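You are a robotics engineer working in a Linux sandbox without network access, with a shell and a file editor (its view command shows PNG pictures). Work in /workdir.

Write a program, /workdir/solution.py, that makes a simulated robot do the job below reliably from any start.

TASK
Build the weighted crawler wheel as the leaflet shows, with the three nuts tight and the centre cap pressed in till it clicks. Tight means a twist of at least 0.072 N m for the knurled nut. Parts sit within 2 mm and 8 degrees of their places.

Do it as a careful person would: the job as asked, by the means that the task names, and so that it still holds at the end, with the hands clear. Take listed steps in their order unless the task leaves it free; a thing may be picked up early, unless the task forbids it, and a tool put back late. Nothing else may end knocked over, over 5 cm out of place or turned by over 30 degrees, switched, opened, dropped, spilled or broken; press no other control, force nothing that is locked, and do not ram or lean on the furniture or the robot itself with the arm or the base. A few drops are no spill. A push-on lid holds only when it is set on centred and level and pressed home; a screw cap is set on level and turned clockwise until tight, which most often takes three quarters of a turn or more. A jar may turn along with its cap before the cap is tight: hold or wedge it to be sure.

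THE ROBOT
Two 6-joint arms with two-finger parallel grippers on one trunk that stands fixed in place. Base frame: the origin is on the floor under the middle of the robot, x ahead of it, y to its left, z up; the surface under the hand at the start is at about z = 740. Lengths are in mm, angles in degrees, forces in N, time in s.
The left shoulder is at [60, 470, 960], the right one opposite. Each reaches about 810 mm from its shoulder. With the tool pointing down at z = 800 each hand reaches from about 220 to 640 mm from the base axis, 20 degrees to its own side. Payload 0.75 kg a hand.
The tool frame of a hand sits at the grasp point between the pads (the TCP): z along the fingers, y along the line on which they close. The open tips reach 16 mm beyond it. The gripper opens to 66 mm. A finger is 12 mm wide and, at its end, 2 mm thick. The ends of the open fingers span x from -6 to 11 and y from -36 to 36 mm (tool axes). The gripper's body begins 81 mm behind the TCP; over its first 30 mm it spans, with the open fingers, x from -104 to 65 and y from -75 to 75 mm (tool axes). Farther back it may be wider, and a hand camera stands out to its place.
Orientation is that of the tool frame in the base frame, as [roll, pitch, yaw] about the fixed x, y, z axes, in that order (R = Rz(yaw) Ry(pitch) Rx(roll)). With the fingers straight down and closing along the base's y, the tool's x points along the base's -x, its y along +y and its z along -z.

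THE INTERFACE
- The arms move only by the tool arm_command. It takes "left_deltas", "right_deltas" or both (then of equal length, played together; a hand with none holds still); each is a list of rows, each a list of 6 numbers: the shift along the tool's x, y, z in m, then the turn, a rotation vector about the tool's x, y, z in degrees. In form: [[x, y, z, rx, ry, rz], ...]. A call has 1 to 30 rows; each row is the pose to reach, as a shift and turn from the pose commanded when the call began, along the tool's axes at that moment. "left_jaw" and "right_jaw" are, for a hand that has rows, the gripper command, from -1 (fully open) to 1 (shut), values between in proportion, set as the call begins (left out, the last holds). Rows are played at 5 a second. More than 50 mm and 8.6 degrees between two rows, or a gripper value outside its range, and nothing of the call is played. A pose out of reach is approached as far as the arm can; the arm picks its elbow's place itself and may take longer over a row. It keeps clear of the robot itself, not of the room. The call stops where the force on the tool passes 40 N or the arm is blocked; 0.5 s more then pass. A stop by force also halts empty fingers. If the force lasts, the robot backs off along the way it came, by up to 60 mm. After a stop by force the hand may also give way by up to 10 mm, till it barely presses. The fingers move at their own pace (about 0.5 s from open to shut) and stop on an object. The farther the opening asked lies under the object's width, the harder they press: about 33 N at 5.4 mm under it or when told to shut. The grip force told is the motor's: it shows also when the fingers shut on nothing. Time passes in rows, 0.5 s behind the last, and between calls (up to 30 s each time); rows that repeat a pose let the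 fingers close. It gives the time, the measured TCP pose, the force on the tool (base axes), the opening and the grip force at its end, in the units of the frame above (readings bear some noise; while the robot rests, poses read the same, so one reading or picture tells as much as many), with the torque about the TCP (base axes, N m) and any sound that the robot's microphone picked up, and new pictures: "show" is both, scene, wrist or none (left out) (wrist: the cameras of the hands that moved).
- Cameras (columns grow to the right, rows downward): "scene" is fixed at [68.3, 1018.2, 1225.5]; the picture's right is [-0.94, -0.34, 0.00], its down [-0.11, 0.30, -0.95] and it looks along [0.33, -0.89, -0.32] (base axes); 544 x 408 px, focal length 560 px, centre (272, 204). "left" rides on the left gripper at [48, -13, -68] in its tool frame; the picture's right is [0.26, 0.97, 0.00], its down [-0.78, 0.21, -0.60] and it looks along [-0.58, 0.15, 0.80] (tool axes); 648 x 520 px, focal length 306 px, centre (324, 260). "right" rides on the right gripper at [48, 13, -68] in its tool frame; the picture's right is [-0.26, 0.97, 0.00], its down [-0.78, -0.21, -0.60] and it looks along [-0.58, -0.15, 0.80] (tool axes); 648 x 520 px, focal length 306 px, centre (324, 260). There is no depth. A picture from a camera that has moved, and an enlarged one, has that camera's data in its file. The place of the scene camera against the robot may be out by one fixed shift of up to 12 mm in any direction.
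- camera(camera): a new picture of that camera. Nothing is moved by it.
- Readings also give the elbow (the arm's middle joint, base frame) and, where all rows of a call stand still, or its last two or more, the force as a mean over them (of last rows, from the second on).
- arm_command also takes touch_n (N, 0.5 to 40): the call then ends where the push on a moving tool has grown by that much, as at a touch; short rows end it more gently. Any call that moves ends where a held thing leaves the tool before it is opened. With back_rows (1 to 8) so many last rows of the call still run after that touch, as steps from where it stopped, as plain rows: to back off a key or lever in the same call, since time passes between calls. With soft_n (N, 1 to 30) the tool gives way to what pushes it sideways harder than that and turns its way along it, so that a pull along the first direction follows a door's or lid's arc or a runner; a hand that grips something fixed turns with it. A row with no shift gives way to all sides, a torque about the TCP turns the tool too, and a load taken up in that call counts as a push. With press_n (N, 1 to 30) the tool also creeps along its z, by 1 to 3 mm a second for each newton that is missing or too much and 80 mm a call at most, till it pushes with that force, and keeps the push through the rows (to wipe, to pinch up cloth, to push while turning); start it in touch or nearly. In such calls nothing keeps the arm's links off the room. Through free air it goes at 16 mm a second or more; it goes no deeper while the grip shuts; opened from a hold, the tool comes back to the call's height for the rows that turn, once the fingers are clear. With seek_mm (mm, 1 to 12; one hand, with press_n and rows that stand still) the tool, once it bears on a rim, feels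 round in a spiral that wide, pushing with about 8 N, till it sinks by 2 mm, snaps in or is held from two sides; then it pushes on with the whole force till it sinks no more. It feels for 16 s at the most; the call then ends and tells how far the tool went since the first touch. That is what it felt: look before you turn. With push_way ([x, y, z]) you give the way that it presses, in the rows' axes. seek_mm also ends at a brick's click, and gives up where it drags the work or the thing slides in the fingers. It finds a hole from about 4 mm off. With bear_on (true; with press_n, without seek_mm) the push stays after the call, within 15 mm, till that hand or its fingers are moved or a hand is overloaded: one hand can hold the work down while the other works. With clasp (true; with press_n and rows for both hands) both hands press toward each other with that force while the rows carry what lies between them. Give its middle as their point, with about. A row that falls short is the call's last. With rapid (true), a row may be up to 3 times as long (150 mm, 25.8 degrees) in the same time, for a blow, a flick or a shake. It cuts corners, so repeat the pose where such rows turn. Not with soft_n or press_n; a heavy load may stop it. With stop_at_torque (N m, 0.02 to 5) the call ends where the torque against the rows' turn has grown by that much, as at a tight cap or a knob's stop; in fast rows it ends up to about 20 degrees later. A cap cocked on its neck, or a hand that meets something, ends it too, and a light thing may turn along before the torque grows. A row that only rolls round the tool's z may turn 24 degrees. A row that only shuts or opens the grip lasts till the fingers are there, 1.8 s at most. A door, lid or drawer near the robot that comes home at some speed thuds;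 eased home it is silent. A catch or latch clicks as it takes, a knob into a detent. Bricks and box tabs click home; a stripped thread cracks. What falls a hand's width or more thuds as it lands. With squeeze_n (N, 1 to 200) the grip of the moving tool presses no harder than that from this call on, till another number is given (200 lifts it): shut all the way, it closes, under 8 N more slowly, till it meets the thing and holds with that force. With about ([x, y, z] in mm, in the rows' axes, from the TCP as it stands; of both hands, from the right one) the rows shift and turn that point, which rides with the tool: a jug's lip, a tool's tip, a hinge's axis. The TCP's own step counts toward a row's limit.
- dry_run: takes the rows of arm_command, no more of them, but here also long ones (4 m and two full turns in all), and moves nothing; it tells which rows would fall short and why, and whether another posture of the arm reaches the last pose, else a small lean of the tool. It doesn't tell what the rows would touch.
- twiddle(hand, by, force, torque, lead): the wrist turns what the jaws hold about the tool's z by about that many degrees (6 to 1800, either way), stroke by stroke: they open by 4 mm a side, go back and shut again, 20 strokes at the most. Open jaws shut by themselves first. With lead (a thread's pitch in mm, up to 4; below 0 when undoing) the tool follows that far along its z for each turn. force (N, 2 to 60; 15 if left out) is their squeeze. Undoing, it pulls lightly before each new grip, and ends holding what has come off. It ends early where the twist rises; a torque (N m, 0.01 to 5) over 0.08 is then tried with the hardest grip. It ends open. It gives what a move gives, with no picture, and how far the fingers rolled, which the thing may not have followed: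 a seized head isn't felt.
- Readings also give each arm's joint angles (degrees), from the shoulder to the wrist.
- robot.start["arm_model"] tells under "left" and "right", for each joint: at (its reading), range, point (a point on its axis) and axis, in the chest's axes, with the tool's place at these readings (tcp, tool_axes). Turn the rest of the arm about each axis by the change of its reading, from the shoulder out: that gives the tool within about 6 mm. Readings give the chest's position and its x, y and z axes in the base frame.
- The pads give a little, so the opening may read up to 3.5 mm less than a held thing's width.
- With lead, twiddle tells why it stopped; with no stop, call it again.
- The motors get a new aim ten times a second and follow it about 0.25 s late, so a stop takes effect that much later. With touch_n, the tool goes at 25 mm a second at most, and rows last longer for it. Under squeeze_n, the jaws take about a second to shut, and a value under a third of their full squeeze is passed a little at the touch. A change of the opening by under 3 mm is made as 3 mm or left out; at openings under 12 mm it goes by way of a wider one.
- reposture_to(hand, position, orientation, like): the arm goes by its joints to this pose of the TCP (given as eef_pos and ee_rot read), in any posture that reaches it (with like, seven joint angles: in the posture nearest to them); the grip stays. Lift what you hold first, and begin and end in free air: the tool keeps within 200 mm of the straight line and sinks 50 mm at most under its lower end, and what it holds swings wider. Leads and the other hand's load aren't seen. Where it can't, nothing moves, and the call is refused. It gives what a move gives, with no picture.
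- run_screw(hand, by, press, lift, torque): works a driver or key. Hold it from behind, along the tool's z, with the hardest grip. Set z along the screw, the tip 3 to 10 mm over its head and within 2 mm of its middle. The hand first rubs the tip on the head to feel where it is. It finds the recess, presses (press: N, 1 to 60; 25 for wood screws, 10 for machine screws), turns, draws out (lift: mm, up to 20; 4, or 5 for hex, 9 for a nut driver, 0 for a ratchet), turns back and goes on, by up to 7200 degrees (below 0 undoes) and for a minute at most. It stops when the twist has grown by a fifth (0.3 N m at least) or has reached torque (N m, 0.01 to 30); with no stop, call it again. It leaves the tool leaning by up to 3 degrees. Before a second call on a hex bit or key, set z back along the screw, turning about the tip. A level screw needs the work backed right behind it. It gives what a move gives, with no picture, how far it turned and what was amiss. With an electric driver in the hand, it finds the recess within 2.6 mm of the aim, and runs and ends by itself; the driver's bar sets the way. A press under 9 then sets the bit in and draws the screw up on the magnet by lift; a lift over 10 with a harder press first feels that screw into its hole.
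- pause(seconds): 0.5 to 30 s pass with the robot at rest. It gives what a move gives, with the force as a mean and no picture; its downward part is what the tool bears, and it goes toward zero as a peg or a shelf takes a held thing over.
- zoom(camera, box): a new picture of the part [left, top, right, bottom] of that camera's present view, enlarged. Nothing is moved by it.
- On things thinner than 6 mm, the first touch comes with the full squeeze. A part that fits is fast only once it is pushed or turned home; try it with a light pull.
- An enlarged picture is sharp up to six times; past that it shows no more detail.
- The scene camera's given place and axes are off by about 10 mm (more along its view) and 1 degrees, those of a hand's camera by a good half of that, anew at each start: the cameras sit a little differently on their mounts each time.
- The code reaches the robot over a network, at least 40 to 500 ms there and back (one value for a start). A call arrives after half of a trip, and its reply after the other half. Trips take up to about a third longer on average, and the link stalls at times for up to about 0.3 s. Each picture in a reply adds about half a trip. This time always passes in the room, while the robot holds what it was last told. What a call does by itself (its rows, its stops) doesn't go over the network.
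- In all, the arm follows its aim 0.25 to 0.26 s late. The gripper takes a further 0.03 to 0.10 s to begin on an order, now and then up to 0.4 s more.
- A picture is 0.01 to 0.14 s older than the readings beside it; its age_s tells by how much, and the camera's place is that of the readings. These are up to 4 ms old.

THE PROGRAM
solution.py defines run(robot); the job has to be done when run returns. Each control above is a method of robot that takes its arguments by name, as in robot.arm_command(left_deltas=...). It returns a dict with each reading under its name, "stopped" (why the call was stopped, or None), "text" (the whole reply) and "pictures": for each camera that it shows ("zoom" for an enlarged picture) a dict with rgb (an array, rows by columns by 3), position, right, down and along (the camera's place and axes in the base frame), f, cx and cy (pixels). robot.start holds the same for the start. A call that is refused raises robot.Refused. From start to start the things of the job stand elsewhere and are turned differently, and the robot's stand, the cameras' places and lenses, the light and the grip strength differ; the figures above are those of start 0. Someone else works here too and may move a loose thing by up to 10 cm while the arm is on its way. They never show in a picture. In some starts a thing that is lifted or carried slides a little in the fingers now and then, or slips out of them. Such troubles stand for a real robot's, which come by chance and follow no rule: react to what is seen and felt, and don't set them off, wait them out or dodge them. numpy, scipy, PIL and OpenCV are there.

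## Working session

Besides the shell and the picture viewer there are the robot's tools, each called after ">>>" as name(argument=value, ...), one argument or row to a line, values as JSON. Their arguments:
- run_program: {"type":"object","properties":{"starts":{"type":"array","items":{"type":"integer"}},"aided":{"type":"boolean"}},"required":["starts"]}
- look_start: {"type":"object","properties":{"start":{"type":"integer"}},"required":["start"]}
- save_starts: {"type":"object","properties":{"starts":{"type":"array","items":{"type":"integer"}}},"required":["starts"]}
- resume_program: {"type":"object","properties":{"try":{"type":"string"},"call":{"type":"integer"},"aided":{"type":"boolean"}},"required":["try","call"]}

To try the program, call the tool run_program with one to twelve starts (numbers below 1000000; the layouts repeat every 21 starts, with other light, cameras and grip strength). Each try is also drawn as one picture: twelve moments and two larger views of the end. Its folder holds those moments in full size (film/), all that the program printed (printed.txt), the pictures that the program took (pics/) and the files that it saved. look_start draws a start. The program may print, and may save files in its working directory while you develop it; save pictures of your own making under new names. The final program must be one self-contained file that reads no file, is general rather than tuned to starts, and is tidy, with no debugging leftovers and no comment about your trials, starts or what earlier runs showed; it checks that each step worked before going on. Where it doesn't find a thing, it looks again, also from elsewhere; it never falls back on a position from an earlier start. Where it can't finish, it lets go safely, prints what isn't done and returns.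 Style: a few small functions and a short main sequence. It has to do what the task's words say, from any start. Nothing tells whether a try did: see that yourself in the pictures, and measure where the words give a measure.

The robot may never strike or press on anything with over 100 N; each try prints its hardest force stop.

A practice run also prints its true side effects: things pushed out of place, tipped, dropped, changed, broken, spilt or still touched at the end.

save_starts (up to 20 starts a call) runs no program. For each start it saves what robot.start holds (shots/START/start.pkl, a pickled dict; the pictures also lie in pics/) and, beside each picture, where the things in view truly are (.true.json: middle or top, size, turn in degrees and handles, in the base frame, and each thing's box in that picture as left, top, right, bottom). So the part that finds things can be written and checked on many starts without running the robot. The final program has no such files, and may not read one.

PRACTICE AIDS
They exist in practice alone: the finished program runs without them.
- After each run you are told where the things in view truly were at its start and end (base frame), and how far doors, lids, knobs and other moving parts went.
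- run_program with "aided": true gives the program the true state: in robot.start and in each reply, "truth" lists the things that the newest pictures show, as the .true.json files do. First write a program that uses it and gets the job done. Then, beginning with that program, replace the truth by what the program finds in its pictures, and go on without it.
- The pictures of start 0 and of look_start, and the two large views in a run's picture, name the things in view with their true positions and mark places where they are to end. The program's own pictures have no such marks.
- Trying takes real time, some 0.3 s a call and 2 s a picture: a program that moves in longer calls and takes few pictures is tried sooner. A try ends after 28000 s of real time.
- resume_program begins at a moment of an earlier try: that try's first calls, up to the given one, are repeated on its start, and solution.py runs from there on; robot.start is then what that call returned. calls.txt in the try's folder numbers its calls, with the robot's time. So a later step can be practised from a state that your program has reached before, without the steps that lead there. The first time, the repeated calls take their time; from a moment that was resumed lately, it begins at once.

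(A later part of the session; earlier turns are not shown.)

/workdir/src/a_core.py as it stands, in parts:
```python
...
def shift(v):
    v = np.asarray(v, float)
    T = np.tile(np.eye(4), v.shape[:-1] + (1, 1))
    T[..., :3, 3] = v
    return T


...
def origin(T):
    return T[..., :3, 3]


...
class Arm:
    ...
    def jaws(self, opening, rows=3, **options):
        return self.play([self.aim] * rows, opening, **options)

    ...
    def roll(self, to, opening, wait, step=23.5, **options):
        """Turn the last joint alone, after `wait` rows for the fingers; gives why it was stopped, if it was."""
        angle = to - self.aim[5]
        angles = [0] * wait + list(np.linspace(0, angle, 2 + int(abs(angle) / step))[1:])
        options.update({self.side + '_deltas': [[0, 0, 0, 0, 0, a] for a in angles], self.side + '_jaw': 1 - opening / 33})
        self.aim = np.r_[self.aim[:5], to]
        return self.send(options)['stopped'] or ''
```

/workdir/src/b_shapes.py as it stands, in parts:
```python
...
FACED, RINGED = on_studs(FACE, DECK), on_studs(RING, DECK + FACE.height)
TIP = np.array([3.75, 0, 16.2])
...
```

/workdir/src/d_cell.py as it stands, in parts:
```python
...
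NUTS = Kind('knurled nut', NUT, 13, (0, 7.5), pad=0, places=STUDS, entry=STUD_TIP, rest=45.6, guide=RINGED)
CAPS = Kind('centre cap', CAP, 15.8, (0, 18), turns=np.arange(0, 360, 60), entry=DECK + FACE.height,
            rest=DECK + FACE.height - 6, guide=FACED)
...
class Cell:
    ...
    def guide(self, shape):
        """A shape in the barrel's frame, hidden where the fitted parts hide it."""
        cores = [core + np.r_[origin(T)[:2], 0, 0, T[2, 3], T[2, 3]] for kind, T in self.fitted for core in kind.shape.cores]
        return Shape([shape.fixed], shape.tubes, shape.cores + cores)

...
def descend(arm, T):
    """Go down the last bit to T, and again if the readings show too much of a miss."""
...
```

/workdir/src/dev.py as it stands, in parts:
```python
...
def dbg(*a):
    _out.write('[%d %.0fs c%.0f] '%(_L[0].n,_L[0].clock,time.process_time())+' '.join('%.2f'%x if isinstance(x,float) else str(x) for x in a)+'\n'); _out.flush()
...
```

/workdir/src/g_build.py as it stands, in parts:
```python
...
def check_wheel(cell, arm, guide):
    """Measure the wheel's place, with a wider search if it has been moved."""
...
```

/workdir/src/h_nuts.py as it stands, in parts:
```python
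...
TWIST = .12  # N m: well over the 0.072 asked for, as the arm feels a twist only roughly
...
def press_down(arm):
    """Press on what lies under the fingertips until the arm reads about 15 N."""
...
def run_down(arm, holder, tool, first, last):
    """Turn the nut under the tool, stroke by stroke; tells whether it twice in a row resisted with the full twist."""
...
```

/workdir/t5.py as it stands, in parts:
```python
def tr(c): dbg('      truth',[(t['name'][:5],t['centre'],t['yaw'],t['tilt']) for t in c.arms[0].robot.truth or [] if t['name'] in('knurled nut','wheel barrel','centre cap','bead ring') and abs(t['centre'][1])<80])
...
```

```bash
cd /workdir; cat src/g_build.py src/h_nuts.py src/dev.py src/devdraw.py mk.sh mo.sh
```

```text
# ---------------------------------------------------------------- building the wheel

SITE = np.array([335, 0, TABLE])


def bring_barrel(cell):
    """Carry the barrel to where both hands reach it pointing straight down."""
    for part in cell.loose:
        if norm((part.middle - SITE)[:2]) < part.shape.radius + 75:
            put_down(cell, pick(cell, part)[0])
    arm, _ = pick(cell, cell.barrel)
    put_down(cell, arm, SITE[None])
    for arm in (arm, cell.arms[arm is cell.arms[0]]):
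        study_barrel(cell, arm, (70, 100, 140), 4)


def vantage(cell, arm, T, guide):
    """A pose beside T from which the camera sees much of the wheel past the fingers and their load."""
    def worth(step):
        q = arm.joints(T @ shift(step))
        seen = len(View(arm, q).outline(guide, cell.barrel.pose)[0])
        return min(.7, seen / len(guide.fixed)) - norm(step) / 400 - (slack(q) < 0)

    return T @ shift(max(block(range(-60, 31, 10), range(-90, 91, 15), [0]), key=worth))


def check_wheel(cell, arm, guide):
    """Measure the wheel's place, with a wider search if it has been moved."""
    for width, reach, turns in ((90, 8, [0, -5, 5]), (170, 45, range(-56, 60, 7)), (90, 8, [0, -5, 5])):
        view = snap(arm, origin(cell.barrel.pose @ up(guide.height - 15)), width)
        prior = shift((*origin(cell.barrel.pose)[:2], TABLE)) @ rz(heading(cell.barrel.pose[:, 0]))
        T, score = locate(view, guide, prior @ rz(np.array(turns)), reach, UPRIGHT)
        dbg('   wheel', width, score, origin(T) - origin(cell.barrel.pose), rotvec(T @ inv(cell.barrel.pose))); show(view, [(guide, T)])
        if score > .5:
            cell.barrel.pose = T
            if width < 100:
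                return
    raise Trouble('the wheel is not where it was')


def choose_seat(cell, arm, place):
    """The held part's pose in the barrel's frame, at no height, with the turn that suits the arm best."""
    part, kind = arm.load, arm.load.kind
    turns = kind.turns
    if kind is SLUGS:
        turns = heading(STUDS[np.argmin(norm(STUDS - place, axis=1))] - place) + np.array([0, 180])
    seats = shift(place) @ rz(turns - (0 if kind.repeat else grip_yaw(part)))
    q = arm.joints(cell.barrel.pose @ seats @ up(kind.entry) @ inv(part.grip))
    if slack(q).max() < -1:
        raise Trouble('the wheel is out of reach')
    return seats[np.argmin(strain(q) if kind is not NUTS else abs(q[:, 5] + 150))]


def line_up(cell, arm, place):
    """Measure the held part against the wheel from above its place; gives its seat."""
    part, kind = arm.load, arm.load.kind
    seat, guide = choose_seat(cell, arm, place), cell.guide(kind.guide)
    travel(cell, arm, vantage(cell, arm, raised(cell, arm, tool_at(cell, arm, seat, STUD_TIP)), guide))
    check_grip(arm)
    check_wheel(cell, arm, guide)
    return seat


def tool_at(cell, arm, seat, height):
    return cell.barrel.pose @ seat @ up(height) @ inv(arm.load.grip)


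def offset(cell, arm, seat):
    """Where the held part's foot is, seen from its seat."""
    return origin(inv(cell.barrel.pose @ seat) @ arm.pose @ arm.load.grip)


def peck(cell, arm, seat):
    """Lower the held part gently at its place until it goes in; tells whether it did."""
    kind = arm.load.kind
    arm.line(*tool_at(cell, arm, seat, np.array([STUD_TIP + 12, kind.entry + 9, kind.entry + 4])))
    lead = -.3 * offset(cell, arm, seat) * (1, 1, 0)
    dbg('   over', offset(cell, arm, seat))
    for attempt in range(6):
        heights = kind.entry + np.array([4] * 2 * bool(attempt) + [3, 2, .5, -1, -3, -4.5])
        arm.line(*tool_at(cell, arm, seat @ shift(lead + polar(.6 * (attempt > 1), 137 * attempt)), heights))
        off = offset(cell, arm, seat)
        dbg('   peck', off, arm.robot.last[arm.side + '_ft_force'])
        if off[2] < kind.entry - 2.3 if kind is not NUTS else norm(off[:2]) < 1.3:
            return True
        lead -= .35 * np.clip(off, -2, 2) * (1, 1, 0)
    return False


def insert(cell, arm, place, depth):
    """Line the held part up with its place and lower it in by that depth; gives its seat."""
    kind = arm.load.kind
    for _ in range(3):
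        seat = line_up(cell, arm, place)
        if peck(cell, arm, seat):
            if depth:
                arm.line(up(kind.entry - depth - offset(cell, arm, seat)[2]) @ arm.pose, speed=3)
                dbg('   deep', offset(cell, arm, seat))
            return seat
    raise Trouble(f'the {kind.name} does not go into its place')


def check_seated(cell, arm, kind, seat):
    view = snap(arm, origin(cell.barrel.pose @ up(DECK)), 100 if kind is not TYRES else 150)
    show(view, [(kind.shape, cell.barrel.pose @ seat @ up(kind.rest))])


def fit_part(cell, kind, place, depth):
    part = min((p for p in cell.loose if p.kind is kind), key=lambda p: norm(p.middle - SITE))
    arm = fetch(cell, part)
    seat = insert(cell, arm, place, depth)
    let_go(cell, arm)
    cell.loose.remove(part)
    cell.fitted.append((kind, seat @ up(kind.rest)))
    check_seated(cell, arm, kind, seat)


# ---------------------------------------------------------------- the nuts and the cap

TWIST = .12  # N m: well over the 0.072 asked for, as the arm feels a twist only roughly
ROLLS = np.arange(-160, 151, 10)
RING_TOP = RINGS.rest + RING.height
HAND_BOXES = np.array([(-7, 12, 20, 16), (-14, 16, 29, 0), (-21, 21, 39, -20), (-25, 21, 44, -37),
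                       (-32, 38, 78, -81), (38, 65, 28, -61), (-106, -32, 34, -103)])


def clearance(points):
    """How far points, in a tool's frame, keep from that hand and the space behind it."""
    x, y, z = np.moveaxis(points[..., None, :], -1, 0)
    back, front, side, low = HAND_BOXES.T
    gaps = np.maximum(0, [np.maximum(back - x, x - front), abs(y) - side, z - low])
    return norm(gaps, axis=0).min((-1, -2))


def over_stud(cell, arm, stud, tip, roll):
    """The tool straight over a stud, with its fingertips at a height on the wheel and its last joint at `roll`."""
    return pointing(arm.side, carry(cell.barrel.pose, [stud + (0, 0, tip + TIP[2])])[0], spin=roll)


def longest_run(free):
    """The first and last roll of the longest unbroken stretch of free ones."""
    edges = np.flatnonzero(np.diff(np.r_[0, free, 0])).reshape(-1, 2)
    first, last = max(edges, key=lambda pair: pair[1] - pair[0], default=(0, 1))
    return ROLLS[first], ROLLS[last - 1]


def withdrawn(tool):
    return up(25) @ tool @ up(-50)


def holding_poses(cell, stud):
    """Ways to lay the shut fingertips on the ring, or else on the tyre, across from a stud; and which are on the tyre."""
    aside, yaw, tilt, spin = grid((-50, -20, 0, 20, 50), range(-75, 76, 15), (56, 64, 68, 72), range(-180, 180, 15))
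    on_tyre = abs(aside) > 30
    spots = carry(cell.barrel.pose, polar(24 + 15 * on_tyre, heading(-stud) + aside, np.where(on_tyre, TYRE_TOP, RING_TOP)))
    tools = shift(spots) @ rz(heading(origin(cell.barrel.pose) - spots) + yaw) @ ry(180 - tilt) @ rz(spin) @ shift(-TIP)
    dip = spots[:, 2] - carry(tools, hand_skin(0)[:-len(BODY_SKIN)])[..., 2].min(1)
    tools = up(dip) @ tools
    fit = (dip < 5) & (intrusion(cell.relief(without=cell.barrel), up(-8) @ tools, 0, 4) == 0)
    return tools[fit], on_tyre[fit]


def plan_hold(cell, stud):
    """Which hand holds the wheel and at what pose, which hand turns the nut and between what rolls."""
    tools, on_tyre = holding_poses(cell, stud)
    plans = []
    for holder, turner in (cell.arms, cell.arms[::-1]):
        q = holder.joints(tools)
        fit = (slack(q) > 0) & (slack(holder.joints(withdrawn(tools))) > 0)
        turning = inv(over_stud(cell, turner, stud, RING_TOP, ROLLS))
        for tool, cost in zip(tools[fit], 4 * strain(q[fit]) + 230 * on_tyre[fit]):
            room = clearance(carry(turning @ tool, hand_skin(0)))
            first, last = longest_run(room > 12)
            if last - first > 80:
                plans.append((last - first + 3 * min(room.min(), 30) - cost, holder, tool, turner, first, last))
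    if not plans:
        raise Trouble('no hand can hold the wheel')
    score, *plan = max(plans, key=lambda plan: plan[0])
    dbg('hold', heading(origin(cell.barrel.pose) - carry(cell.barrel.pose, [stud])[0]), len(plans), score, plan[0].side, *plan[3:], plan[0].joints(plan[1]), lean(plan[1] @ ry(180)), heading(-plan[1][:, 2]), 'r', norm(origin(inv(cell.barrel.pose) @ plan[1] @ shift(TIP))[:2]))
    return plan


def press_down(arm):
    """Press on what lies under the fingertips until the arm reads about 15 N."""
    for force in (5, 9, 12, 15):
        reading = arm.bear(force)[arm.side + '_ft_force'][2]
        dbg('   press', force, reading, origin(arm.pose @ shift(TIP)))
        if reading > 14:
            return


def run_down(arm, holder, tool, first, last):
    """Turn the nut under the tool, stroke by stroke; tells whether it twice in a row resisted with the full twist."""
    descend(arm, tool)
    for _ in range(2 + 2600 // (last - first)):
        stopped = arm.roll(last, 0, 5, squeeze_n=11, stop_at_torque=TWIST / 2)
        dbg('   stroke', arm.q[5], arm.opening, origin(arm.pose) - origin(tool), stopped, origin(holder.pose @ shift(TIP)))
        if not -5 < arm.opening - NUTS.width < 3:
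            return False
        if stopped:
            press_down(holder)
            stopped = arm.roll(arm.aim[5] + 22, 0, 4, step=2, squeeze_n=200, stop_at_torque=TWIST)
            dbg('   confirm', arm.q[5], arm.opening, stopped)
            return 'torque' in stopped
        arm.roll(first, 24, 2)
        if norm(origin(arm.pose) - origin(tool)) > 2.5:
            descend(arm, tool)
    return False


def tighten(cell, stud):
    """Run a nut down till it is tight, while the other hand keeps the wheel from turning along."""
    holder, hold, arm, first, last = plan_hold(cell, stud)
    travel(cell, holder, withdrawn(hold), opening=0)
    holder.line(*up(np.array([25, 10, 5, 2, 0, -2])) @ hold)
    arm.parked = False
    above = raised(cell, arm, over_stud(cell, arm, stud, STUD_TIP + 20, first))
    aside = shift(polar(120, heading(SHOULDER[arm.side] - origin(above)))) @ above
    try:
        press_down(holder)
        swing(cell, arm, aside, opening=24)
        arm.line(above)
        check_wheel(cell, arm, cell.guide(RINGED))
        tight = run_down(arm, holder, over_stud(cell, arm, stud, RING_TOP + 4, first), first, last)
    finally:
        arm.jaws(24, squeeze_n=200)
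        arm.line(up(10) @ arm.pose, up(above[2, 3] - arm.pose[2, 3]) @ arm.pose)
        arm.line(shift(origin(aside) - origin(above)) @ arm.pose)
        holder.line(up(12) @ holder.pose, withdrawn(hold))
    travel(cell, arm, above, opening=66)
    check_wheel(cell, arm, cell.guide(RINGED))
    if not tight:
        raise Trouble('a nut is not tight yet')


def click_home(arm):
    """Press the held cap in, harder each time, till it clicks."""
    for force in (6, 10, 14, 18, 23):
        reply = arm.bear(force)
        dbg('   click', force, reply[arm.side + '_ft_force'], origin(arm.pose @ arm.load.grip))
        if 'heard' in reply['text']:
            arm.line(arm.pose)
            return
    raise Trouble('the centre cap does not click')

# ---- dev harness
import pickle, time, builtins, base64, zlib, traceback
np.set_printoptions(precision=2, suppress=True, linewidth=200)
_out=open('dbg.txt','w'); _L=[None]; _shown=[0]
def dbg(*a):
    _out.write('[%d %.0fs c%.0f] '%(_L[0].n,_L[0].clock,time.process_time())+' '.join('%.2f'%x if isinstance(x,float) else str(x) for x in a)+'\n'); _out.flush()
def show(view,items):
    _shown[0]+=1
    cv2.imwrite('o_%04d_%03d.jpg'%(_L[0].n,_shown[0]),overlay(view,items),[1,88])
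    d={k:v for k,v in view.__dict__.items() if k not in('arm','load','rgb')}; d.update(mount=view.arm.mount,side=view.arm.side,n=_L[0].n,items=[(SHAPES.get(id(s)),T) for s,T in items],load=view.load and (SHAPES.get(id(view.load[0])),view.load[1]))
    with open('views.pkl','ab') as f: pickle.dump(d,f)
SHAPES={id(v):k for k,v in list(globals().items()) if isinstance(v,Shape)}
KINDS={k:v for k,v in list(globals().items()) if isinstance(v,Kind)}
def things(r,name): return [t for t in r['truth'] if t['name']==name]
class Log:
    def __init__(s, robot):
        s._r=robot; s.start=robot.start; s.Refused=robot.Refused; s.n=0; s.last=robot.start; s.truth=None; s.seen={}; s.clock=0; _L[0]=s
    def __getattr__(s,name):
        f=getattr(s._r,name)
        def g(**kw):
            r=f(**kw); s.n+=1; s.last=r; s.clock=r.get('clock',s.clock)
            if r.get('truth'):
                s.truth=r['truth']
                for t in s.truth: s.seen[t['name'],tuple(t.get('centre',[0]))]=t
            ex=[l for l in r['text'].split('\n') if not l.startswith(('clock','left_','right_','chest','pictures','left joints allow','right joints allow'))]
            if name not in('zoom','camera') and (ex or r.get('stopped')): dbg('   #',name,r.get('stopped'),ex)
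            return r
        return g
def _kn(k): return [n for n,v in KINDS.items() if v is k][0]
def checkpoint(cell,label):
    _L[0].pause(seconds=.5)
    P=lambda p: None if p is None else (_kn(p.kind),p.pose,p.grip)
    st=dict(clock=_L[0].last['clock'],n=_L[0].n,label=label,ground=cell.ground,barrel=P(cell.barrel),loose=[P(p) for p in cell.loose],fitted=[(_kn(k),T) for k,T in cell.fitted],
        rest={k:v for k,v in cell.__dict__.items() if k not in('arms','ground','barrel','loose','fitted')},
        arms=[{k:(v if k!='load' else None if v is None else cell.loose.index(v) if v in cell.loose else -1) for k,v in a.__dict__.items() if k not in('robot','pair')} for a in cell.arms])
    open('ck_%04d_%s.txt'%(_L[0].n,label),'w').write(base64.b64encode(zlib.compress(pickle.dumps(st))).decode())
    dbg('==== checkpoint',label,_L[0].last.get('clock'))
def restore(robot,text):
    S=[pickle.loads(zlib.decompress(base64.b64decode(t))) for t in text.split()]; st=min(S,key=lambda s:abs(s.get('clock',1e4)-robot.start.get('clock',1e4))); c=Cell.__new__(Cell); robot.n=st['n']
    def P(x):
        if x is None: return None
        p=Part(KINDS[x[0]],x[1]); p.grip=x[2]; return p
    c.__dict__.update(st['rest']); c.ground=st['ground']; c.barrel=P(st['barrel']); c.loose=[P(x) for x in st['loose']]; c.fitted=[(KINDS[k],T) for k,T in st['fitted']]; c.arms=[]
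    for d in st['arms']:
        a=Arm.__new__(Arm); a.__dict__.update(d); a.robot=robot; a.load=None if d['load'] is None else c.barrel if d['load']<0 else c.loose[d['load']]; c.arms.append(a); a.pair=c.arms
    return c
STATE=None

def overlay(view,items,scale=1):
    im=(255*(view.rgb/255.)**.7).astype(np.uint8)[...,::-1].copy()
    if scale!=1: im=cv2.resize(im,None,fx=scale,fy=scale,interpolation=cv2.INTER_CUBIC)
    for shape,T in items:
        for u in view.outline(shape,T)[1]: cv2.circle(im,tuple(int(x) for x in np.round(((u+.5)*scale-.5)*16)),14,(0,255,0),-1,cv2.LINE_AA,4)
    return im
def sheet(ims,cols,name,scale=1):
    ims=list(ims)+[ims[0]*0]*(-len(ims)%cols)
    im=np.vstack([np.hstack(ims[i:i+cols]) for i in range(0,len(ims),cols)])
    cv2.imwrite(name,cv2.resize(im,None,fx=scale,fy=scale,interpolation=cv2.INTER_AREA))
#!/bin/bash
# mk.sh main.py [checkpoint files]
cat src/[a-h]_*.py src/dev.py src/devdraw.py $1 > solution.py; shift
if [ -n "$1" ]; then echo "STATE='$(for f in "$@"; do cat $f; echo -n ' '; done)'" >> solution.py; fi
python -m py_compile solution.py && wc -l solution.py
#!/bin/bash
# mo.sh cols scale files...
c=$1; s=$2; shift; shift; python mont.py v/a.png $c $s "$@"
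```

```bash
cd /workdir; cat t4.py; echo ------; cat t5.py; echo -----; cat dv.py; ls runs; ls runs/025_start21 | head -40
```

```text
NAMES={'brass slug':SLUGS,'hex hub':HUBS,'knurled nut':NUTS,'centre cap':CAPS,'spoked face':FACES,'bead ring':RINGS,'crawler tyre':TYRES}
def true_survey(robot,c):
    robot.seen={}
    for a in c.arms[::-1]:
        for k in[(38,520,0),(14,480,30),(14,290,0)]:
            travel(c,a,stance(a,*k)); snap(a)
    B=[t for t in robot.seen.values() if t['name']=='wheel barrel'][-1]; d=np.r_[origin(c.barrel.pose)[:2]-B['centre'][:2],0]; dbg('offset',d)
    for t in robot.seen.values():
        if t['name'] in NAMES:
            k=NAMES[t['name']]; c.loose.append(Part(k,shift(np.array(t['centre'])+d-k.shape.middle)))
        elif 'board' in t['name']:
            P=carry(shift(np.array(t['centre'])+d)@rz(t['yaw']),np.array([[1,1,0],[1,-1,0],[-1,-1,0],[-1,1,0]])*t['size']/2)
            cv2.fillConvexPoly(c.ground,cells(P)[:,::-1].copy(),747.)
    x=np.arange(350)*2+150; c.ground[:,165:440]=np.maximum(c.ground[:,165:440],(740+(x-672)*1.15)[:,None])
    dbg([p.kind.name for p in c.loose])
def start(robot):
    c=Cell(robot)
    B=things(robot.start,'wheel barrel')[0]; c.barrel=Part(BARRELS,shift((*B['centre'][:2],740)))
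    for a in c.arms: a.posture(a.joints(stance(a,14,290)))
    for a in c.arms: dbg('mount',find_mount(a),origin(a.mount)-origin(a.told_mount))
    for a in c.arms: study_barrel(c,a,(90,130,170),5)
    true_survey(robot,c)
    return c
def run(robot):
    robot=Log(robot)
    if STATE: c=restore(robot,STATE)
    else: c=start(robot); checkpoint(c,'survey')
    try:
        if len(c.places)<2: bring_barrel(c); checkpoint(c,'site')
        steps=[(HUBS,HUBS.places[0],11)]+[(SLUGS,p,11) for p in BORES]+[(FACES,FACES.places[0],20)]
        for k,p,d in steps[len(c.fitted):][:3]:
            fit_part(c,k,p,d); checkpoint(c,'fit%d'%len(c.fitted))
    except Exception: dbg(traceback.format_exc())
------

def tr(c): dbg('      truth',[(t['name'][:5],t['centre'],t['yaw'],t['tilt']) for t in c.arms[0].robot.truth or [] if t['name'] in('knurled nut','wheel barrel','centre cap','bead ring') and abs(t['centre'][1])<80])
def start_nut(c,place):
    part=min((p for p in c.loose if p.kind is NUTS),key=lambda p:norm(p.middle-SITE))
    arm=fetch(c,part); seat=insert(c,arm,place,0)
    arm.roll(arm.aim[5]+120,0,3,squeeze_n=10); arm.jaws(20,squeeze_n=200)
    let_go(c,arm); c.loose.remove(part); c.fitted.append((NUTS,seat@up(NUTS.entry-1.5)))
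    arm.jaws(66); check_wheel(c,arm,c.guide(RINGED)); tr(c)
def run(robot):
    robot=Log(robot); c=restore(robot,STATE); c.setbacks=0
    try:
        for s in STUDS[[1,0]]:
            start_nut(c,s)
            for k in range(2):
                try: tighten(c,s); tr(c); break
                except Trouble as e: dbg(e); tr(c)
        checkpoint(c,'nuts')
        part=[p for p in c.loose if p.kind is CAPS][0]
        arm=fetch(c,part); seat=insert(c,arm,CAPS.places[0],0); click_home(arm)
        let_go(c,arm); arm.jaws(66); show(snap(arm,origin(c.barrel.pose@up(45)),80),[(CAP,c.barrel.pose@seat@up(CAPS.rest))]); tr(c)
    except Exception: dbg(traceback.format_exc())
-----
for f in('a_core','b_shapes','c_vision','devdraw'): exec(open(f'src/{f}.py').read())
import pickle,glob,time
np.set_printoptions(precision=2,suppress=True,linewidth=200)
def unpack(d):
    v=View.__new__(View); v.__dict__.update(d); v.load=None; v.arm=type('A',(),dict(mount=d['mount'],side=d['side'])); return v
def dataset(pat='runs/014_*/data.pkl'):
    D={}
    for f in sorted(glob.glob(pat)):
        d=pickle.load(open(f,'rb')); d['views']=[unpack(v) for v in d['views']]; D[f.split('start')[1].split('/')[0]]=d
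    return D
SH={'brass slug':'SLUG','hex hub':'HUB','knurled nut':'NUT','centre cap':'CAP','spoked face':'FACE','bead ring':'RING','crawler tyre':'TYRE'}
def hyps(shape,c,lying):
    P=rz(np.arange(0,360,15))@ry(90) if lying else rz(np.arange(0,120,10) if shape in(FACE,RING) else np.arange(0,60,12) if shape is HUB else np.array([0]))
    if lying and shape is HUB: P=P@rz(30)
    return shift(c)@P@shift(-shape.middle)
002_start1
004_start0
005_start0
006_start0
007_start1
008_start1
008_start8
009_start1
010_start21
010_start22
010_start23
010_start24
010_start25
010_start26
010_start27
010_start28
011_start0
012_start0
013_start0
014_start29
014_start31
014_start34
014_start36
014_start38
014_start47
015_start21
015_start23
015_start27
016_start21
017_start21
018_start21
019_start21
020_start21
021_start21
022_start21
023_start21
024_start21
025_start21
calls.txt
ck_0474_nuts.txt
dbg.txt
film
film.png
o_0312_001.jpg
o_0319_002.jpg
o_0320_003.jpg
o_0329_004.jpg
o_0338_005.jpg
o_0362_006.jpg
o_0372_007.jpg
o_0383_008.jpg
o_0387_009.jpg
o_0393_010.jpg
o_0394_011.jpg
o_0402_012.jpg
o_0410_013.jpg
o_0453_014.jpg
o_0462_015.jpg
o_0473_016.jpg
o_0477_017.jpg
o_0479_018.jpg
o_0485_019.jpg
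o_0490_020.jpg
o_0496_021.jpg
o_0497_022.jpg
o_0505_023.jpg
pics
printed.txt
solution.py
views.pkl
```

```bash
cd /workdir; cut -c1-260 runs/025_start21/dbg.txt | head -150
```

```text
[309 0s c1] grip for knurled nut right -33.16 direct True tilt 0.00 [ 37.35  22.21 126.51  -0.25  31.82  -9.14]
[312 583s c1]    observe knurled nut right 0.84 [ 316.77 -275.7   738.85] [ 0.68 -2.54 -0.65] 1.27
[312 583s c1] grip for knurled nut right -35.25 direct True tilt 0.00 [ 36.93  22.21 126.76  -0.25  31.58  -9.56]
[314 588s c1]       descend [-0.87 -0.1   0.04]
[315 589s c1]    shut 11.80
[319 603s c2]    grip 0.81 11.80 [ 0.58 -0.02 18.3 ] [ 0.04 -0.01 -0.73] [ 0.34  0.64 -0.01]
[320 603s c2]    wheel 90 0.77 [-1.48  2.33  0.17] [ 1.48  0.61 -0.6 ]
[321 605s c2]    over [ 1.15  0.68 54.38]
[322 608s c2]    peck [ 0.97 -1.13 49.78] [4.8, 8.5, 3.0]
[323 611s c2]    peck [ 1.13 -0.5  49.78] [-0.6, -1.0, 1.6]
[329 620s c2]    wheel 90 0.78 [-0.55  0.93 -0.08] [-0.44  0.26 -2.56]
[329 620s c2]       truth [('wheel', [335.0, 5.0, 765.0], -65.0, 0), ('bead ', [335.0, 6.0, 783.0], -65.0, 0), ('knurl', [316.0, 19.0, 795.0], -160.0, 0)]
[329 620s c3] hold -34.93 133 318.83 right -160 150 [  35.43   57.87   75.99   76.53   78.31 -134.27] 72.00 -54.40 r 23.98
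[332 632s c3]    press 5 12.00 [350.   -11.08 791.42]
[333 634s c3]    press 9 10.70 [349.93 -10.6  791.4 ]
[334 636s c3]    press 12 13.30 [350.36  -9.4  791.21]
[335 639s c3]    press 15 21.10 [350.98  -8.73 791.21]
[338 648s c3]    wheel 90 0.69 [ 0.27 -0.3   0.25] [ 0.16 -0.3  -0.39]
[339 651s c3]       descend [1.24 0.27 0.13]
[340 658s c3]    stroke 149.53 11.40 [ 0.19 -0.46  0.13]  [351.07  -8.51 791.33]
[342 669s c3]    stroke 149.68 11.80 [1.07 0.54 0.33]  [351.06  -8.5  791.25]
[344 681s c3]    stroke 149.71 11.80 [1.08 0.15 0.43]  [351.08  -8.5  791.25]
[346 693s c3]    stroke 149.61 11.80 [1.08 0.15 0.33]  [351.05  -8.49 791.28]
[348 704s c3]    stroke 149.51 11.80 [1.08 0.24 0.63]  [351.17  -8.48 791.27]
[350 715s c3]    stroke 149.58 11.80 [0.28 0.14 0.83]  [351.17  -8.48 791.27]
[352 727s c3]    # arm_command stopped in row 18 (left hand): the held thing left the tool; the commanded pose is now the measured one ['stopped in row 18 (left hand): the held thing left the tool; the commanded pose is now the measured one']
[352 727s c3]    stroke 110.32 0.00 [4.85 1.36 1.11] stopped in row 18 (left hand): the held thing left the tool; the commanded pose is now the measured one [350.93  -8.49 791.6 ]
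[362 753s c4]    wheel 90 0.73 [-3.68 -0.86 -0.09] [ 0.29 -0.43  3.04]
[362 753s c4] a nut is not tight yet
[362 753s c4]       truth [('wheel', [331.0, 4.0, 765.0], -62.0, 0), ('bead ', [332.0, 5.0, 783.0], -62.0, 0), ('knurl', [312.0, 17.0, 791.0], -51.0, 0)]
[362 753s c5] hold -32.28 139 318.77 right -160 150 [  35.56   57.94   75.79   75.92   78.97 -134.28] 72.00 -53.38 r 23.99
[366 772s c5]    press 5 8.40 [347.64 -10.83 791.36]
[367 774s c5]    press 9 11.60 [348.07  -9.64 791.15]
[368 776s c5]    press 12 13.90 [348.19  -9.3  791.1 ]
[369 779s c5]    press 15 16.80 [348.75  -7.98 791.02]
[372 788s c5]    wheel 90 0.73 [ 0.26  0.05 -0.26] [0.03 0.29 0.03]
[373 791s c5]       descend [-0.07 -0.98 -0.05]
[374 796s c5]    # arm_command stopped in row 13 (left hand): the torque grew by the amount asked; the commanded pose is now the measured one ['stopped in row 13 (left hand): the torque grew by the amount asked; the commanded pose is now the measured one']
[374 796s c5]    stroke -18.28 4.90 [-6.58 -0.5  -0.19] stopped in row 13 (left hand): the torque grew by the amount asked; the commanded pose is now the measured one [348.22  -8.26 791.88]
[383 818s c5]    wheel 90 0.80 [ 1.19 -5.08 -0.07] [-0.34 -0.24  4.6 ]
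[383 818s c5] a nut is not tight yet
[383 818s c5]       truth [('wheel', [333.0, -1.0, 765.0], -58.0, 0), ('bead ', [333.0, 0.0, 783.0], -58.0, 0), ('knurl', [312.0, 10.0, 791.0], -59.0, 0)]
[383 818s c5] grip for knurled nut right -22.89 direct True tilt 0.00 [  33.09   15.97  139.65   -0.25   24.9  -133.4 ]
[387 834s c6]    observe knurled nut right 0.85 [ 279.68 -328.28  738.05] [ 0.59 -2.12 -1.45] 1.61
[387 834s c6] grip for knurled nut right -26.09 direct True tilt 0.00 [  32.6    16.22  139.8    -0.25   24.5  -133.9 ]
[389 839s c6]       descend [-0.6  -0.42  0.75]
[390 840s c6]    shut 11.00
[393 848s c6]    grip 0.83 11.00 [ 0.51 -0.06 18.26] [ 0.46 -0.07 -1.7 ] [ 0.88  0.62 -0.01]
[394 848s c6]    wheel 90 0.80 [-0.17  1.59  0.01] [ 0.73 -0.06 -0.17]
[395 851s c6]    over [-0.8   0.48 54.73]
[396 853s c6]    peck [ 0.48 -0.01 50.03] [-11.2, -17.3, -1.9]
[402 864s c7]    wheel 90 0.74 [ 1.69 -0.07 -0.22] [-1.3   0.33  1.18]
[402 864s c7]       truth [('wheel', [334.0, 1.0, 765.0], -56.0, 0), ('bead ', [334.0, 1.0, 783.0], -56.0, 0), ('knurl', [313.0, 11.0, 791.0], -56.0, 0), ('knurl', [353.0, 14.0, 796.0], -112.0, 0)]
[402 864s c7] hold -146.64 31 118.62 right -160 0 [  40.98   44.73  109.49  112.68   60.48 -157.02] 72.00 -82.07 r 24.02
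[405 876s c7]    press 5 7.90 [320.4  -15.45 791.04]
[406 878s c7]    press 9 12.60 [320.41 -15.22 790.98]
[407 880s c7]    press 12 17.50 [320.98 -15.3  790.81]
[410 890s c8]    wheel 90 0.74 [ 0.   -0.53  0.82] [ 0.11 -0.36  0.47]
[411 892s c8]       descend [ 0.9   0.86 -0.22]
[412 897s c8]    stroke -0.47 11.80 [-0.53 -0.24  0.18]  [320.56 -15.19 790.83]
[414 904s c8]    stroke -0.29 11.80 [-0.04  0.36  0.99]  [320.44 -15.19 791.03]
[416 912s c8]    stroke -0.40 11.80 [ 0.97 -0.94  1.16]  [320.44 -15.09 791.03]
[418 920s c8]    stroke -0.45 12.50 [1.47 0.07 0.96]  [320.24 -14.99 790.93]
[420 928s c8]    stroke -0.25 11.80 [ 1.06 -0.24  1.26]  [320.24 -14.89 791.03]
[422 935s c8]    stroke -0.40 11.80 [1.95 0.57 1.46]  [320.04 -14.79 791.03]
[424 943s c8]    stroke -0.17 11.80 [ 1.67 -0.24  1.76]  [319.92 -14.79 791.03]
[426 947s c8]       descend [ 1.   -0.38  0.48]
[427 951s c8]    stroke -0.57 12.20 [1.95 0.87 0.47]  [319.61 -14.49 790.83]
[429 958s c8]    stroke -0.34 11.80 [ 1.67 -0.03  0.76]  [319.71 -14.49 790.83]
[431 966s c8]    stroke -0.12 12.50 [2.55 0.97 1.47]  [319.61 -14.49 790.83]
[433 974s c8]    stroke -0.17 11.80 [2.56 0.17 1.46]  [319.71 -14.49 790.83]
[435 981s c8]    stroke -0.65 12.50 [1.75 1.47 1.08]  [319.61 -14.49 790.83]
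[437 988s c8]    stroke -0.57 11.40 [2.06 0.67 1.57]  [319.74 -14.49 790.83]
[439 993s c8]       descend [-0.02  1.65 -3.22]
[440 995s c8]       descend [1.29 0.3  2.28]
[441 997s c8]       descend [ 0.38  0.21 -0.92]
[442 1002s c8]    stroke -0.70 11.80 [ 1.64  1.07 -0.42]  [319.74 -14.59 790.73]
[444 1009s c8]    # arm_command stopped in row 8 (left hand): the held thing left the tool; the commanded pose is now the measured one ['stopped in row 8 (left hand): the held thing left the tool; the commanded pose is now the measured one']
[444 1009s c8]    stroke -92.66 0.00 [-4.74 -5.76  1.36] stopped in row 8 (left hand): the held thing left the tool; the commanded pose is now the measured one [319.73 -14.47 791.05]
[453 1029s c8]    wheel 90 0.81 [ 2.63  1.76 -0.01] [0.07 0.15 0.88]
[453 1029s c8] a nut is not tight yet
[453 1029s c8]       truth [('wheel', [337.0, 2.0, 765.0], -55.0, 0), ('bead ', [337.0, 3.0, 783.0], -55.0, 0), ('knurl', [316.0, 12.0, 791.0], -56.0, 0), ('knurl', [356.0, 16.0, 791.0], -119.0, 0)]
[453 1029s c9] hold -145.29 35 119.28 right -160 0 [  40.43   45.14  107.98  110.32   60.8  -155.5 ] 72.00 -80.84 r 24.00
[457 1048s c9]    press 5 8.10 [322.57 -14.62 790.97]
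[458 1050s c9]    press 9 12.70 [323.13 -14.38 790.82]
[459 1052s c9]    press 12 14.10 [323.53 -14.05 790.85]
[462 1062s c9]    wheel 90 0.79 [ 0.23 -0.19  0.21] [ 0.18 -0.14  0.21]
[463 1064s c9]       descend [1.33 0.46 0.12]
[464 1069s c9]    # arm_command stopped in row 12 (left hand): the held thing left the tool; the commanded pose is now the measured one ['stopped in row 12 (left hand): the held thing left the tool; the commanded pose is now the measured one']
[464 1069s c9]    stroke -12.17 0.00 [ 0.    0.94 -0.17] stopped in row 12 (left hand): the held thing left the tool; the commanded pose is now the measured one [322.4  -14.35 791.07]
[473 1092s c9]    wheel 90 0.74 [ 4.51 -3.78 -0.05] [-0.49  0.2  -3.45]
[473 1092s c9] a nut is not tight yet
[473 1092s c9]       truth [('wheel', [342.0, -1.0, 765.0], -65.0, 0), ('bead ', [342.0, -1.0, 783.0], -65.0, 0), ('knurl', [323.0, 12.0, 791.0], -65.0, 0), ('knurl', [363.0, 8.0, 791.0], -138.0, 0)]
[474 1094s c9] ==== checkpoint nuts 1093.50
[474 1094s c10] grip for centre cap right -34.51 direct True tilt 0.00 [  4.13  26.62 112.77  -0.25  41.21   2.64]
[477 1102s c10]    observe centre cap right 0.84 [ 431.01 -434.08  754.48] [-6.08  7.08 10.48] 89.91
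[477 1102s c10] grip for centre cap right 76.85 direct False tilt 44.91 [-8.   53.51 75.46 20.66 92.2  21.44]
[479 1107s c10]    observe centre cap right 0.91 [ 431.17 -433.88  754.37] [ 0.16  0.19 -0.11] 89.97
[479 1107s c10] grip for centre cap right 74.95 direct False tilt 44.97 [-8.   53.59 75.36 20.7  92.27 21.47]
[481 1112s c10]       descend [ 1.29 -0.18  0.41]
[482 1114s c10]    shut 14.40
[483 1116s c10] put [ 485. -180.  740.] 0.00 [ 50.14  56.92  65.99 -44.54  78.03 122.65]
[485 1121s c10]    grip 0.90 14.40 [17.6  -0.21 25.05] [ 0.64 -0.18 -0.36] [ 0.3  -0.47 -0.53]
[486 1125s c10]    down [-0.08  1.14 -0.68]
[488 1129s c10] grip for centre cap right -32.05 direct True tilt 0.00 [34.11 47.11 73.24 -0.25 60.3  13.4 ]
[490 1133s c11]    observe centre cap right 0.83 [ 484.58 -178.64  739.93] [-0.32  0.22  0.62] 0.21
[490 1133s c11] grip for centre cap right -35.51 direct True tilt 0.00 [34.23 47.05 73.24 -0.25 60.37  2.74]
[492 1138s c11]       descend [ 0.72 -0.15  0.43]
[493 1140s c11]    shut 14.40
[496 1146s c11]    grip 0.89 14.40 [ 4.94  0.1  29.53] [ 0.76  0.06 -0.69] [ 0.16 -0.18 -0.  ]
[497 1146s c12]    wheel 90 0.87 [-2.27  0.15  0.8 ] [ 0.4   1.37 -5.71]
[498 1149s c12]    over [-0.14 -1.54 43.29]
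[499 1151s c12]    peck [ 0.09  0.64 35.  ] [3.8, 6.9, -1.3]
[500 1154s c12]    # arm_command None ['heard: snap']
[500 1154s c12]    click 6 [-6.3, -10.4, 8.5] [339.37   0.69 774.64]
[505 1161s c12]       truth [('wheel', [342.0, -2.0, 765.0], -65.0, 0), ('bead ', [342.0, -1.0, 783.0], -65.0, 0), ('knurl', [323.0, 12.0, 791.0], -65.0, 0), ('knurl', [363.0, 8.0, 791.0], -138.0, 0), ('centr', [341.0, -1.0, 785.0], 96.0, 0)]
```

```bash
cd /workdir; grep -n "stroke\|confirm\|#\|truth" runs/023_start21/dbg.txt | cut -c1-240 | head -90
```

```text
13:[325 613s c2]       truth [('wheel', [335.0, 4.0, 765.0], -65.0, 0), ('knurl', [317.0, 17.0, 795.0], -160.0, 0)]
30:[347 654s c3]       truth [('wheel', [336.0, 4.0, 765.0], -65.0, 0), ('knurl', [317.0, 17.0, 795.0], -160.0, 0)]
36:[353 667s c3]       truth [('wheel', [336.0, 5.0, 765.0], -68.0, 0), ('knurl', [318.0, 19.0, 795.0], -110.0, 0)]
44:[361 684s c3]       truth [('wheel', [336.0, 6.0, 765.0], -70.0, 0), ('knurl', [318.0, 21.0, 794.0], -65.0, 0)]
52:[369 699s c4]       truth [('wheel', [336.0, 9.0, 765.0], -77.0, 0), ('knurl', [321.0, 26.0, 794.0], -19.0, 0)]
60:[377 714s c4]       truth [('wheel', [336.0, 10.0, 765.0], -79.0, 0), ('knurl', [321.0, 28.0, 793.0], 26.0, 0)]
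66:[382 728s c4]       truth [('wheel', [335.0, 12.0, 766.0], -81.0, 1), ('knurl', [321.0, 30.0, 793.0], 72.0, 1)]
74:[390 743s c4]       truth [('wheel', [335.0, 13.0, 766.0], -82.0, 0), ('knurl', [321.0, 31.0, 792.0], 116.0, 0)]
75:[391 748s c4]    # arm_command stopped in row 14 (left hand): the torque grew by the amount asked; the commanded pose is now the measured one ['stopped in row 14 (left hand): the torque grew by the amount asked; the commanded pose is now
84:[400 759s c4]       truth [('wheel', [335.0, 16.0, 765.0], -80.0, 0), ('knurl', [320.0, 34.0, 791.0], -82.0, 0)]
85:[401 762s c4]    # arm_command stopped in row 8 (left hand): the torque grew by the amount asked; the commanded pose is now the measured one ['stopped in row 8 (left hand): the torque grew by the amount asked; the commanded pose is now t
```

```bash
cd /workdir; cut -c1-230 runs/024_start21/dbg.txt | head -70; sed -n 60,100p runs/023_start21/dbg.txt | cut -c1-250
```

```text
[309 0s c1] grip for knurled nut right -33.16 direct True tilt 0.00 [ 37.35  22.21 126.51  -0.25  31.82  -9.14]
[312 583s c1]    observe knurled nut right 0.84 [ 316.77 -275.7   738.85] [ 0.68 -2.54 -0.65] 1.27
[312 583s c1] grip for knurled nut right -35.25 direct True tilt 0.00 [ 36.93  22.21 126.76  -0.25  31.58  -9.56]
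[314 588s c1]       descend [-0.87 -0.1   0.04]
[315 589s c1]    shut 11.80
[319 603s c2]    grip 0.79 11.80 [ 0.66  0.01 18.22] [ 0.12  0.02 -0.81] [ 0.3   0.78 -0.01]
[320 603s c2]    wheel 90 0.82 [-1.18  1.95 -0.16] [ 1.02 -0.37  0.74]
[321 605s c2]    over [-1.09  0.06 54.11]
[322 608s c2]    peck [ 0.1  -0.64 50.74] [-3.7, -8.2, 1.7]
[327 616s c2]    wheel 90 0.23 [-9.34 -5.69 -5.21] [-0.37  0.52 -3.31]
[328 616s c2]    wheel 170 0.48 [-10.41  -7.82  -9.47] [  0.06   1.   -34.71]
[329 616s c2]    wheel 90 0.25 [-9.44 -5.94 -4.67] [-0.35  0.64 -3.22]
[329 616s c2] Traceback (most recent call last):
  File "solution.py", line 1291, in run
    start_nut(c,s)
    ~~~~~~~~~^^^^^
  File "solution.py", line 1286, in start_nut
    arm.jaws(66); check_wheel(c,arm,c.guide(RINGED)); tr(c)
                  ~~~~~~~~~~~^^^^^^^^^^^^^^^^^^^^^^^
  File "solution.py", line 1013, in check_wheel
    raise Trouble('the wheel is not where it was')
<run_path>.Trouble: the wheel is not where it was

[377 714s c4]       truth [('wheel', [336.0, 10.0, 765.0], -79.0, 0), ('knurl', [321.0, 28.0, 793.0], 26.0, 0)]
[378 721s c4] turn 1597 tip [ 7.6  10.44 47.19] q5 159.6 aim 160.0 open 11.00 32.80 F [-2.6, 2.7, 0.5] M [-0.11, -0.05, 0.01] | other [358.15 -25.7  794.74] [-0.2, 0.1, 13.2]
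[380 726s c4]       nut 0.80 [0.41 1.18 1.6 ] [-0.39 -1.89 15.81]
[380 726s c4]       miss [-1.53 -2.13 -0.07]
[382 728s c4]       nut 0.90 [-0.42  0.42 -0.64] [ 1.58 -0.97 15.56]
[382 728s c4]       miss [-0.96 -0.11 -0.96]
[382 728s c4]       truth [('wheel', [335.0, 12.0, 766.0], -81.0, 1), ('knurl', [321.0, 30.0, 793.0], 72.0, 1)]
[383 732s c4] turn 1917 tip [ 7.92 10.5  47.37] q5 159.8 aim 160.0 open 11.00 32.90 F [2.7, -5.0, 1.2] M [0.4, 0.26, 0.04] | other [356.94 -24.7  794.44] [0.4, 1.3, 12.0]
[385 737s c4]       nut 0.64 [0.63 0.01 0.91] [-0.61 -4.24 16.27]
[385 737s c4]       miss [-3.83 -2.68  0.13]
[387 739s c4]       nut 0.73 [-0.5   1.23 -0.48] [-0.63 -2.37 15.34]
[387 739s c4]       miss [-1.94 -2.52 -1.28]
[389 741s c4]       nut 0.71 [-0.2   0.41 -0.81] [ 1.   -2.57 15.36]
[389 741s c4]       miss [-2.42 -0.97 -2.06]
[390 743s c4]       truth [('wheel', [335.0, 13.0, 766.0], -82.0, 0), ('knurl', [321.0, 31.0, 792.0], 116.0, 0)]
[391 748s c4]    # arm_command stopped in row 14 (left hand): the torque grew by the amount asked; the commanded pose is now the measured one ['stopped in row 14 (left hand): the torque grew by the amount asked; the commanded pose is now the measured
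[392 749s c4] turn 2119 tip [ 7.35 11.38 46.75] q5 42.5 aim 42.6 open 11.00 32.70 F [2.3, -4.9, 0.2] M [0.4, 0.17, -0.14] | other [356.04 -23.8  795.24] [0.4, 0.3, -1.7]
[393 750s c4] ==== checkpoint seat 749.90
[395 753s c4]       nut 0.90 [-1.04  2.52 -0.6 ] [-1.94  4.47 21.84]
[395 753s c4]       miss [ 4.97 -2.6   3.5 ]
[397 755s c4]       nut 0.90 [-0.37  0.28 -0.36] [-0.76  4.38 23.84]
[397 755s c4]       miss [ 4.62 -1.18  5.16]
[399 757s c4]       nut 0.90 [ 0.08  0.11 -0.18] [ 0.22  4.16 24.06]
[399 757s c4]       miss [ 4.22 -0.33  5.18]
[400 759s c4]       truth [('wheel', [335.0, 16.0, 765.0], -80.0, 0), ('knurl', [320.0, 34.0, 791.0], -82.0, 0)]
[401 762s c4]    # arm_command stopped in row 8 (left hand): the torque grew by the amount asked; the commanded pose is now the measured one ['stopped in row 8 (left hand): the torque grew by the amount asked; the commanded pose is now the measured o
[402 763s c4] tight 0.08 True 5 tip [15.75 12.17 53.71] q5 -154.0 aim -152.9 open 11.80 32.50 F [2.1, -4.3, 0.3] M [0.35, 0.16, -0.07] | other [356.04 -23.99 795.55] [0.7, 1.5, -1.0]
[404 765s c4]       nut 0.29 [ 0.11 -5.08 -3.27] [ 3.84  3.6  28.46]
[404 765s c4] Traceback (most recent call last):
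  File "solution.py", line 1285, in run
    tighten(c,STUDS[1],10,.06,.16); checkpoint(c,'nut')
    ~~~~~~~^^^^^^^^^^^^^^^^^^^^^^^
  File "solution.py", line 1274, in tighten
    nut=centre_on(arm,nut,first,tip); tr()
  File "solution.py", line 1170, in centre_on
    nut = find_nut(arm, nut)
  File "solution.py", line 1162, in find_nut
    raise Trouble('the nut is not on its stud')
<run_path>.Trouble: the nut is not on its stud
```

```bash
cd /workdir; python - <<'E'
import re
s=open('src/h_nuts.py').read()
a=s.index('def run_down'); b=s.index('def tighten')
s=s[:a]+'''def run_down(cell, arm, holder, tool, first, last):
    """Turn the nut under the tool, stroke by stroke; tells whether it twice in a row resisted with the full twist.

    A light grip, which does not drag the wheel about, does for the length that the nut is sure to run freely."""
    descend(arm, tool)
    for _ in range(2 + 2600 // (last - first)):
        cell.turned += last - first
        squeeze, step = (11, 23.5) if cell.turned < FREE_RUN else (200, 12)
        stopped = arm.roll(last, 0, 5, step, squeeze_n=squeeze, stop_at_torque=TWIST)
        dbg('   stroke', cell.turned, arm.q[5], arm.opening, origin(arm.pose) - origin(tool), stopped, origin(holder.pose @ shift(TIP)))
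        if not -5 < arm.opening - NUTS.width < 3:
            return False
        if stopped:
            press_down(holder)
            stopped = arm.roll(arm.aim[5] + 22, 0, 4, 2, squeeze_n=200, stop_at_torque=TWIST)
            dbg('   confirm', arm.q[5], arm.opening, origin(arm.pose) - origin(tool), stopped)
            return 'torque' in stopped
        arm.roll(first, 24, 2)
        if norm(origin(arm.pose) - origin(tool)) > 2.5:
            descend(arm, tool)
    return False


'''+s[b:]
s=s.replace("run_down(arm, holder, over_stud","run_down(cell, arm, holder, over_stud")
s=s.replace("ROLLS = np.arange","FREE_RUN = 2000  # degrees that a nut turns on its stud before it comes near the ring\nROLLS = np.arange")
open('src/h_nuts.py','w').write(s)
s=open('t5.py').read()
s=s.replace("arm.jaws(66); check_wheel(c,arm,c.guide(RINGED)); tr(c)","c.turned=120; arm.jaws(66); check_wheel(c,arm,c.guide(RINGED)); tr(c)")
s=s[:s.index("        part=[p for p in c.loose if p.kind is CAPS]")]+"    except Exception: dbg(traceback.format_exc())\n"
open('t5.py','w').write(s)
E
./mk.sh t5.py runs/018_start21/ck_0309_ring.txt
```

```text
1309 solution.py
```

>>> resume_program(
  try="018_start21",
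  call=309,
  aided=true,
)

```text
start 21: the program ran to its end; ended at 765 s after 61 calls; force stops 0; side effects: bl ring is still touched; picture: runs/026_start21/film.png
truly, at the start (base frame, mm): wheel barrel middle [568.0, -83.0, 765.0], turned -81.0 degrees; brass slug middle [506.0, 118.0, 762.0], turned -89.0 degrees; brass slug middle [533.0, -192.0, 755.0], turned 91.0 degrees; brass slug middle [550.0, 63.0, 762.0], turned 147.0 degrees; brass slug middle [514.0, -154.0, 755.0], turned 52.0 degrees; brass slug middle [584.0, 31.0, 762.0], turned 30.0 degrees; brass slug middle [477.0, -70.0, 755.0], turned -99.0 degrees; hex hub middle [600.0, 144.0, 760.0], turned 173.0 degrees; spoked face middle [466.0, 282.0, 747.0], turned -108.0 degrees; crawler tyre middle [590.0, -288.0, 768.0], turned -86.0 degrees; bead ring middle [464.0, -288.0, 757.0], turned -92.0 degrees; knurled nut middle [436.0, -503.0, 745.0], turned 152.0 degrees; knurled nut middle [316.0, -277.0, 745.0], turned 169.0 degrees; knurled nut middle [279.0, -330.0, 745.0], turned -46.0 degrees; centre cap middle [437.0, -445.0, 755.0], turned 78.0 degrees; wheel tyre board middle [530.0, -345.0, 747.0], turned -92.0 degrees
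truly, at the end (base frame, mm): wheel barrel middle [329.0, 11.0, 765.0], turned -70.0 degrees; brass slug middle [323.0, 27.0, 759.0], turned -34.0 degrees; brass slug middle [550.0, 63.0, 762.0], turned 147.0 degrees; brass slug middle [514.0, -154.0, 755.0], turned 52.0 degrees; brass slug middle [584.0, 31.0, 762.0], turned 30.0 degrees; brass slug middle [341.0, 24.0, 759.0], turned -166.0 degrees; hex hub middle [329.0, 11.0, 757.0], turned 110.0 degrees; spoked face middle [329.0, 10.0, 773.0], turned 170.0 degrees; crawler tyre middle [329.0, 11.0, 762.0], turned -6.0 degrees; bead ring middle [329.0, 11.0, 783.0], turned -70.0 degrees; knurled nut middle [311.0, 25.0, 792.0], turned 171.0 degrees; knurled nut middle [279.0, -330.0, 745.0], turned -46.0 degrees; wheel weight board middle [536.0, 108.0, 747.0], turned -89.0 degrees; wheel tyre board middle [530.0, -345.0, 747.0], turned -92.0 degrees; blue phase lead middle [604.0, 317.0, 750.0]
```

```bash
cd /workdir; cut -c1-250 runs/026_start21/dbg.txt | tail -42
```

```text
[368 764s c5]    # arm_command None ['left hand out of reach, approached as far as the arm can: row 4 (row 4: joint 6 at its end (1 is at the shoulder); short by 2.0 mm and 3.0 degrees)']
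[368 764s c5] the left arm was stopped (out of reach)
[368 764s c5]       truth [('wheel', [329.0, 11.0, 765.0], -70.0, 0), ('bead ', [329.0, 11.0, 783.0], -70.0, 0), ('knurl', [311.0, 25.0, 792.0], 171.0, 0)]
[368 764s c5] grip for knurled nut right -23.52 direct True tilt 0.00 [  33.09   15.97  139.65   -0.25   24.9  -133.4 ]
[369 765s c5]    # arm_command None ['left hand out of reach, approached as far as the arm can: row 1 (row 1: joint 6 at its end (1 is at the shoulder); short by 1.0 mm and 5.0 degrees)']
[369 765s c5] Traceback (most recent call last):
  File "solution.py", line 1303, in run
    start_nut(c,s)
    ~~~~~~~~~^^^^^
  File "solution.py", line 1295, in start_nut
    arm=fetch(c,part); seat=insert(c,arm,place,0)
  File "solution.py", line 976, in fetch
    arm, direct = pick(cell, part)
                  ~~~~^^^^^^^^^^^^
  File "solution.py", line 904, in pick
    arm, number = hover(cell, part)
                  ~~~~~^^^^^^^^^^^^
  File "solution.py", line 869, in hover
    travel(cell, arm, part.pose @ part.kind.grips[number], opening=max(gape(part.kind), 44))
    ~~~~~~^^^^^^^^^^^^^^^^^^^^^^^^^^^^^^^^^^^^^^^^^^^^^^^^^^^^^^^^^^^^^^^^^^^^^^^^^^^^^^^^^^
  File "solution.py", line 702, in travel
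    park(cell, cell.arms[arm is cell.arms[0]])
    ~~~~^^^^^^^^^^^^^^^^^^^^^^^^^^^^^^^^^^^^^^
  File "solution.py", line 696, in park
    swing(cell, arm, stance(arm, 14, 290))
    ~~~~~^^^^^^^^^^^^^^^^^^^^^^^^^^^^^^^^^
  File "solution.py", line 679, in swing
    rise(cell, arm)
    ~~~~^^^^^^^^^^^
  File "solution.py", line 674, in rise
    arm.line(raised(cell, arm, arm.pose), speed=15, **options)
    ~~~~~~~~^^^^^^^^^^^^^^^^^^^^^^^^^^^^^^^^^^^^^^^^^^^^^^^^^^
  File "solution.py", line 242, in line
    return self.follow(self.joints(np.array(way[1:])), **options)
           ~~~~~~~~~~~^^^^^^^^^^^^^^^^^^^^^^^^^^^^^^^^^^^^^^^^^^^
  File "solution.py", line 232, in follow
    return self.play([row for a, b in zip(aims, aims[1:]) for row in self.between(a, b)], **options)
           ~~~~~~~~~^^^^^^^^^^^^^^^^^^^^^^^^^^^^^^^^^^^^^^^^^^^^^^^^^^^^^^^^^^^^^^^^^^^^^^^^^^^^^^^^
  File "solution.py", line 208, in play
    raise Trouble(f"the {self.side} arm was stopped ({reply['stopped'] or 'out of reach'})")
<run_path>.Trouble: the left arm was stopped (out of reach)
```

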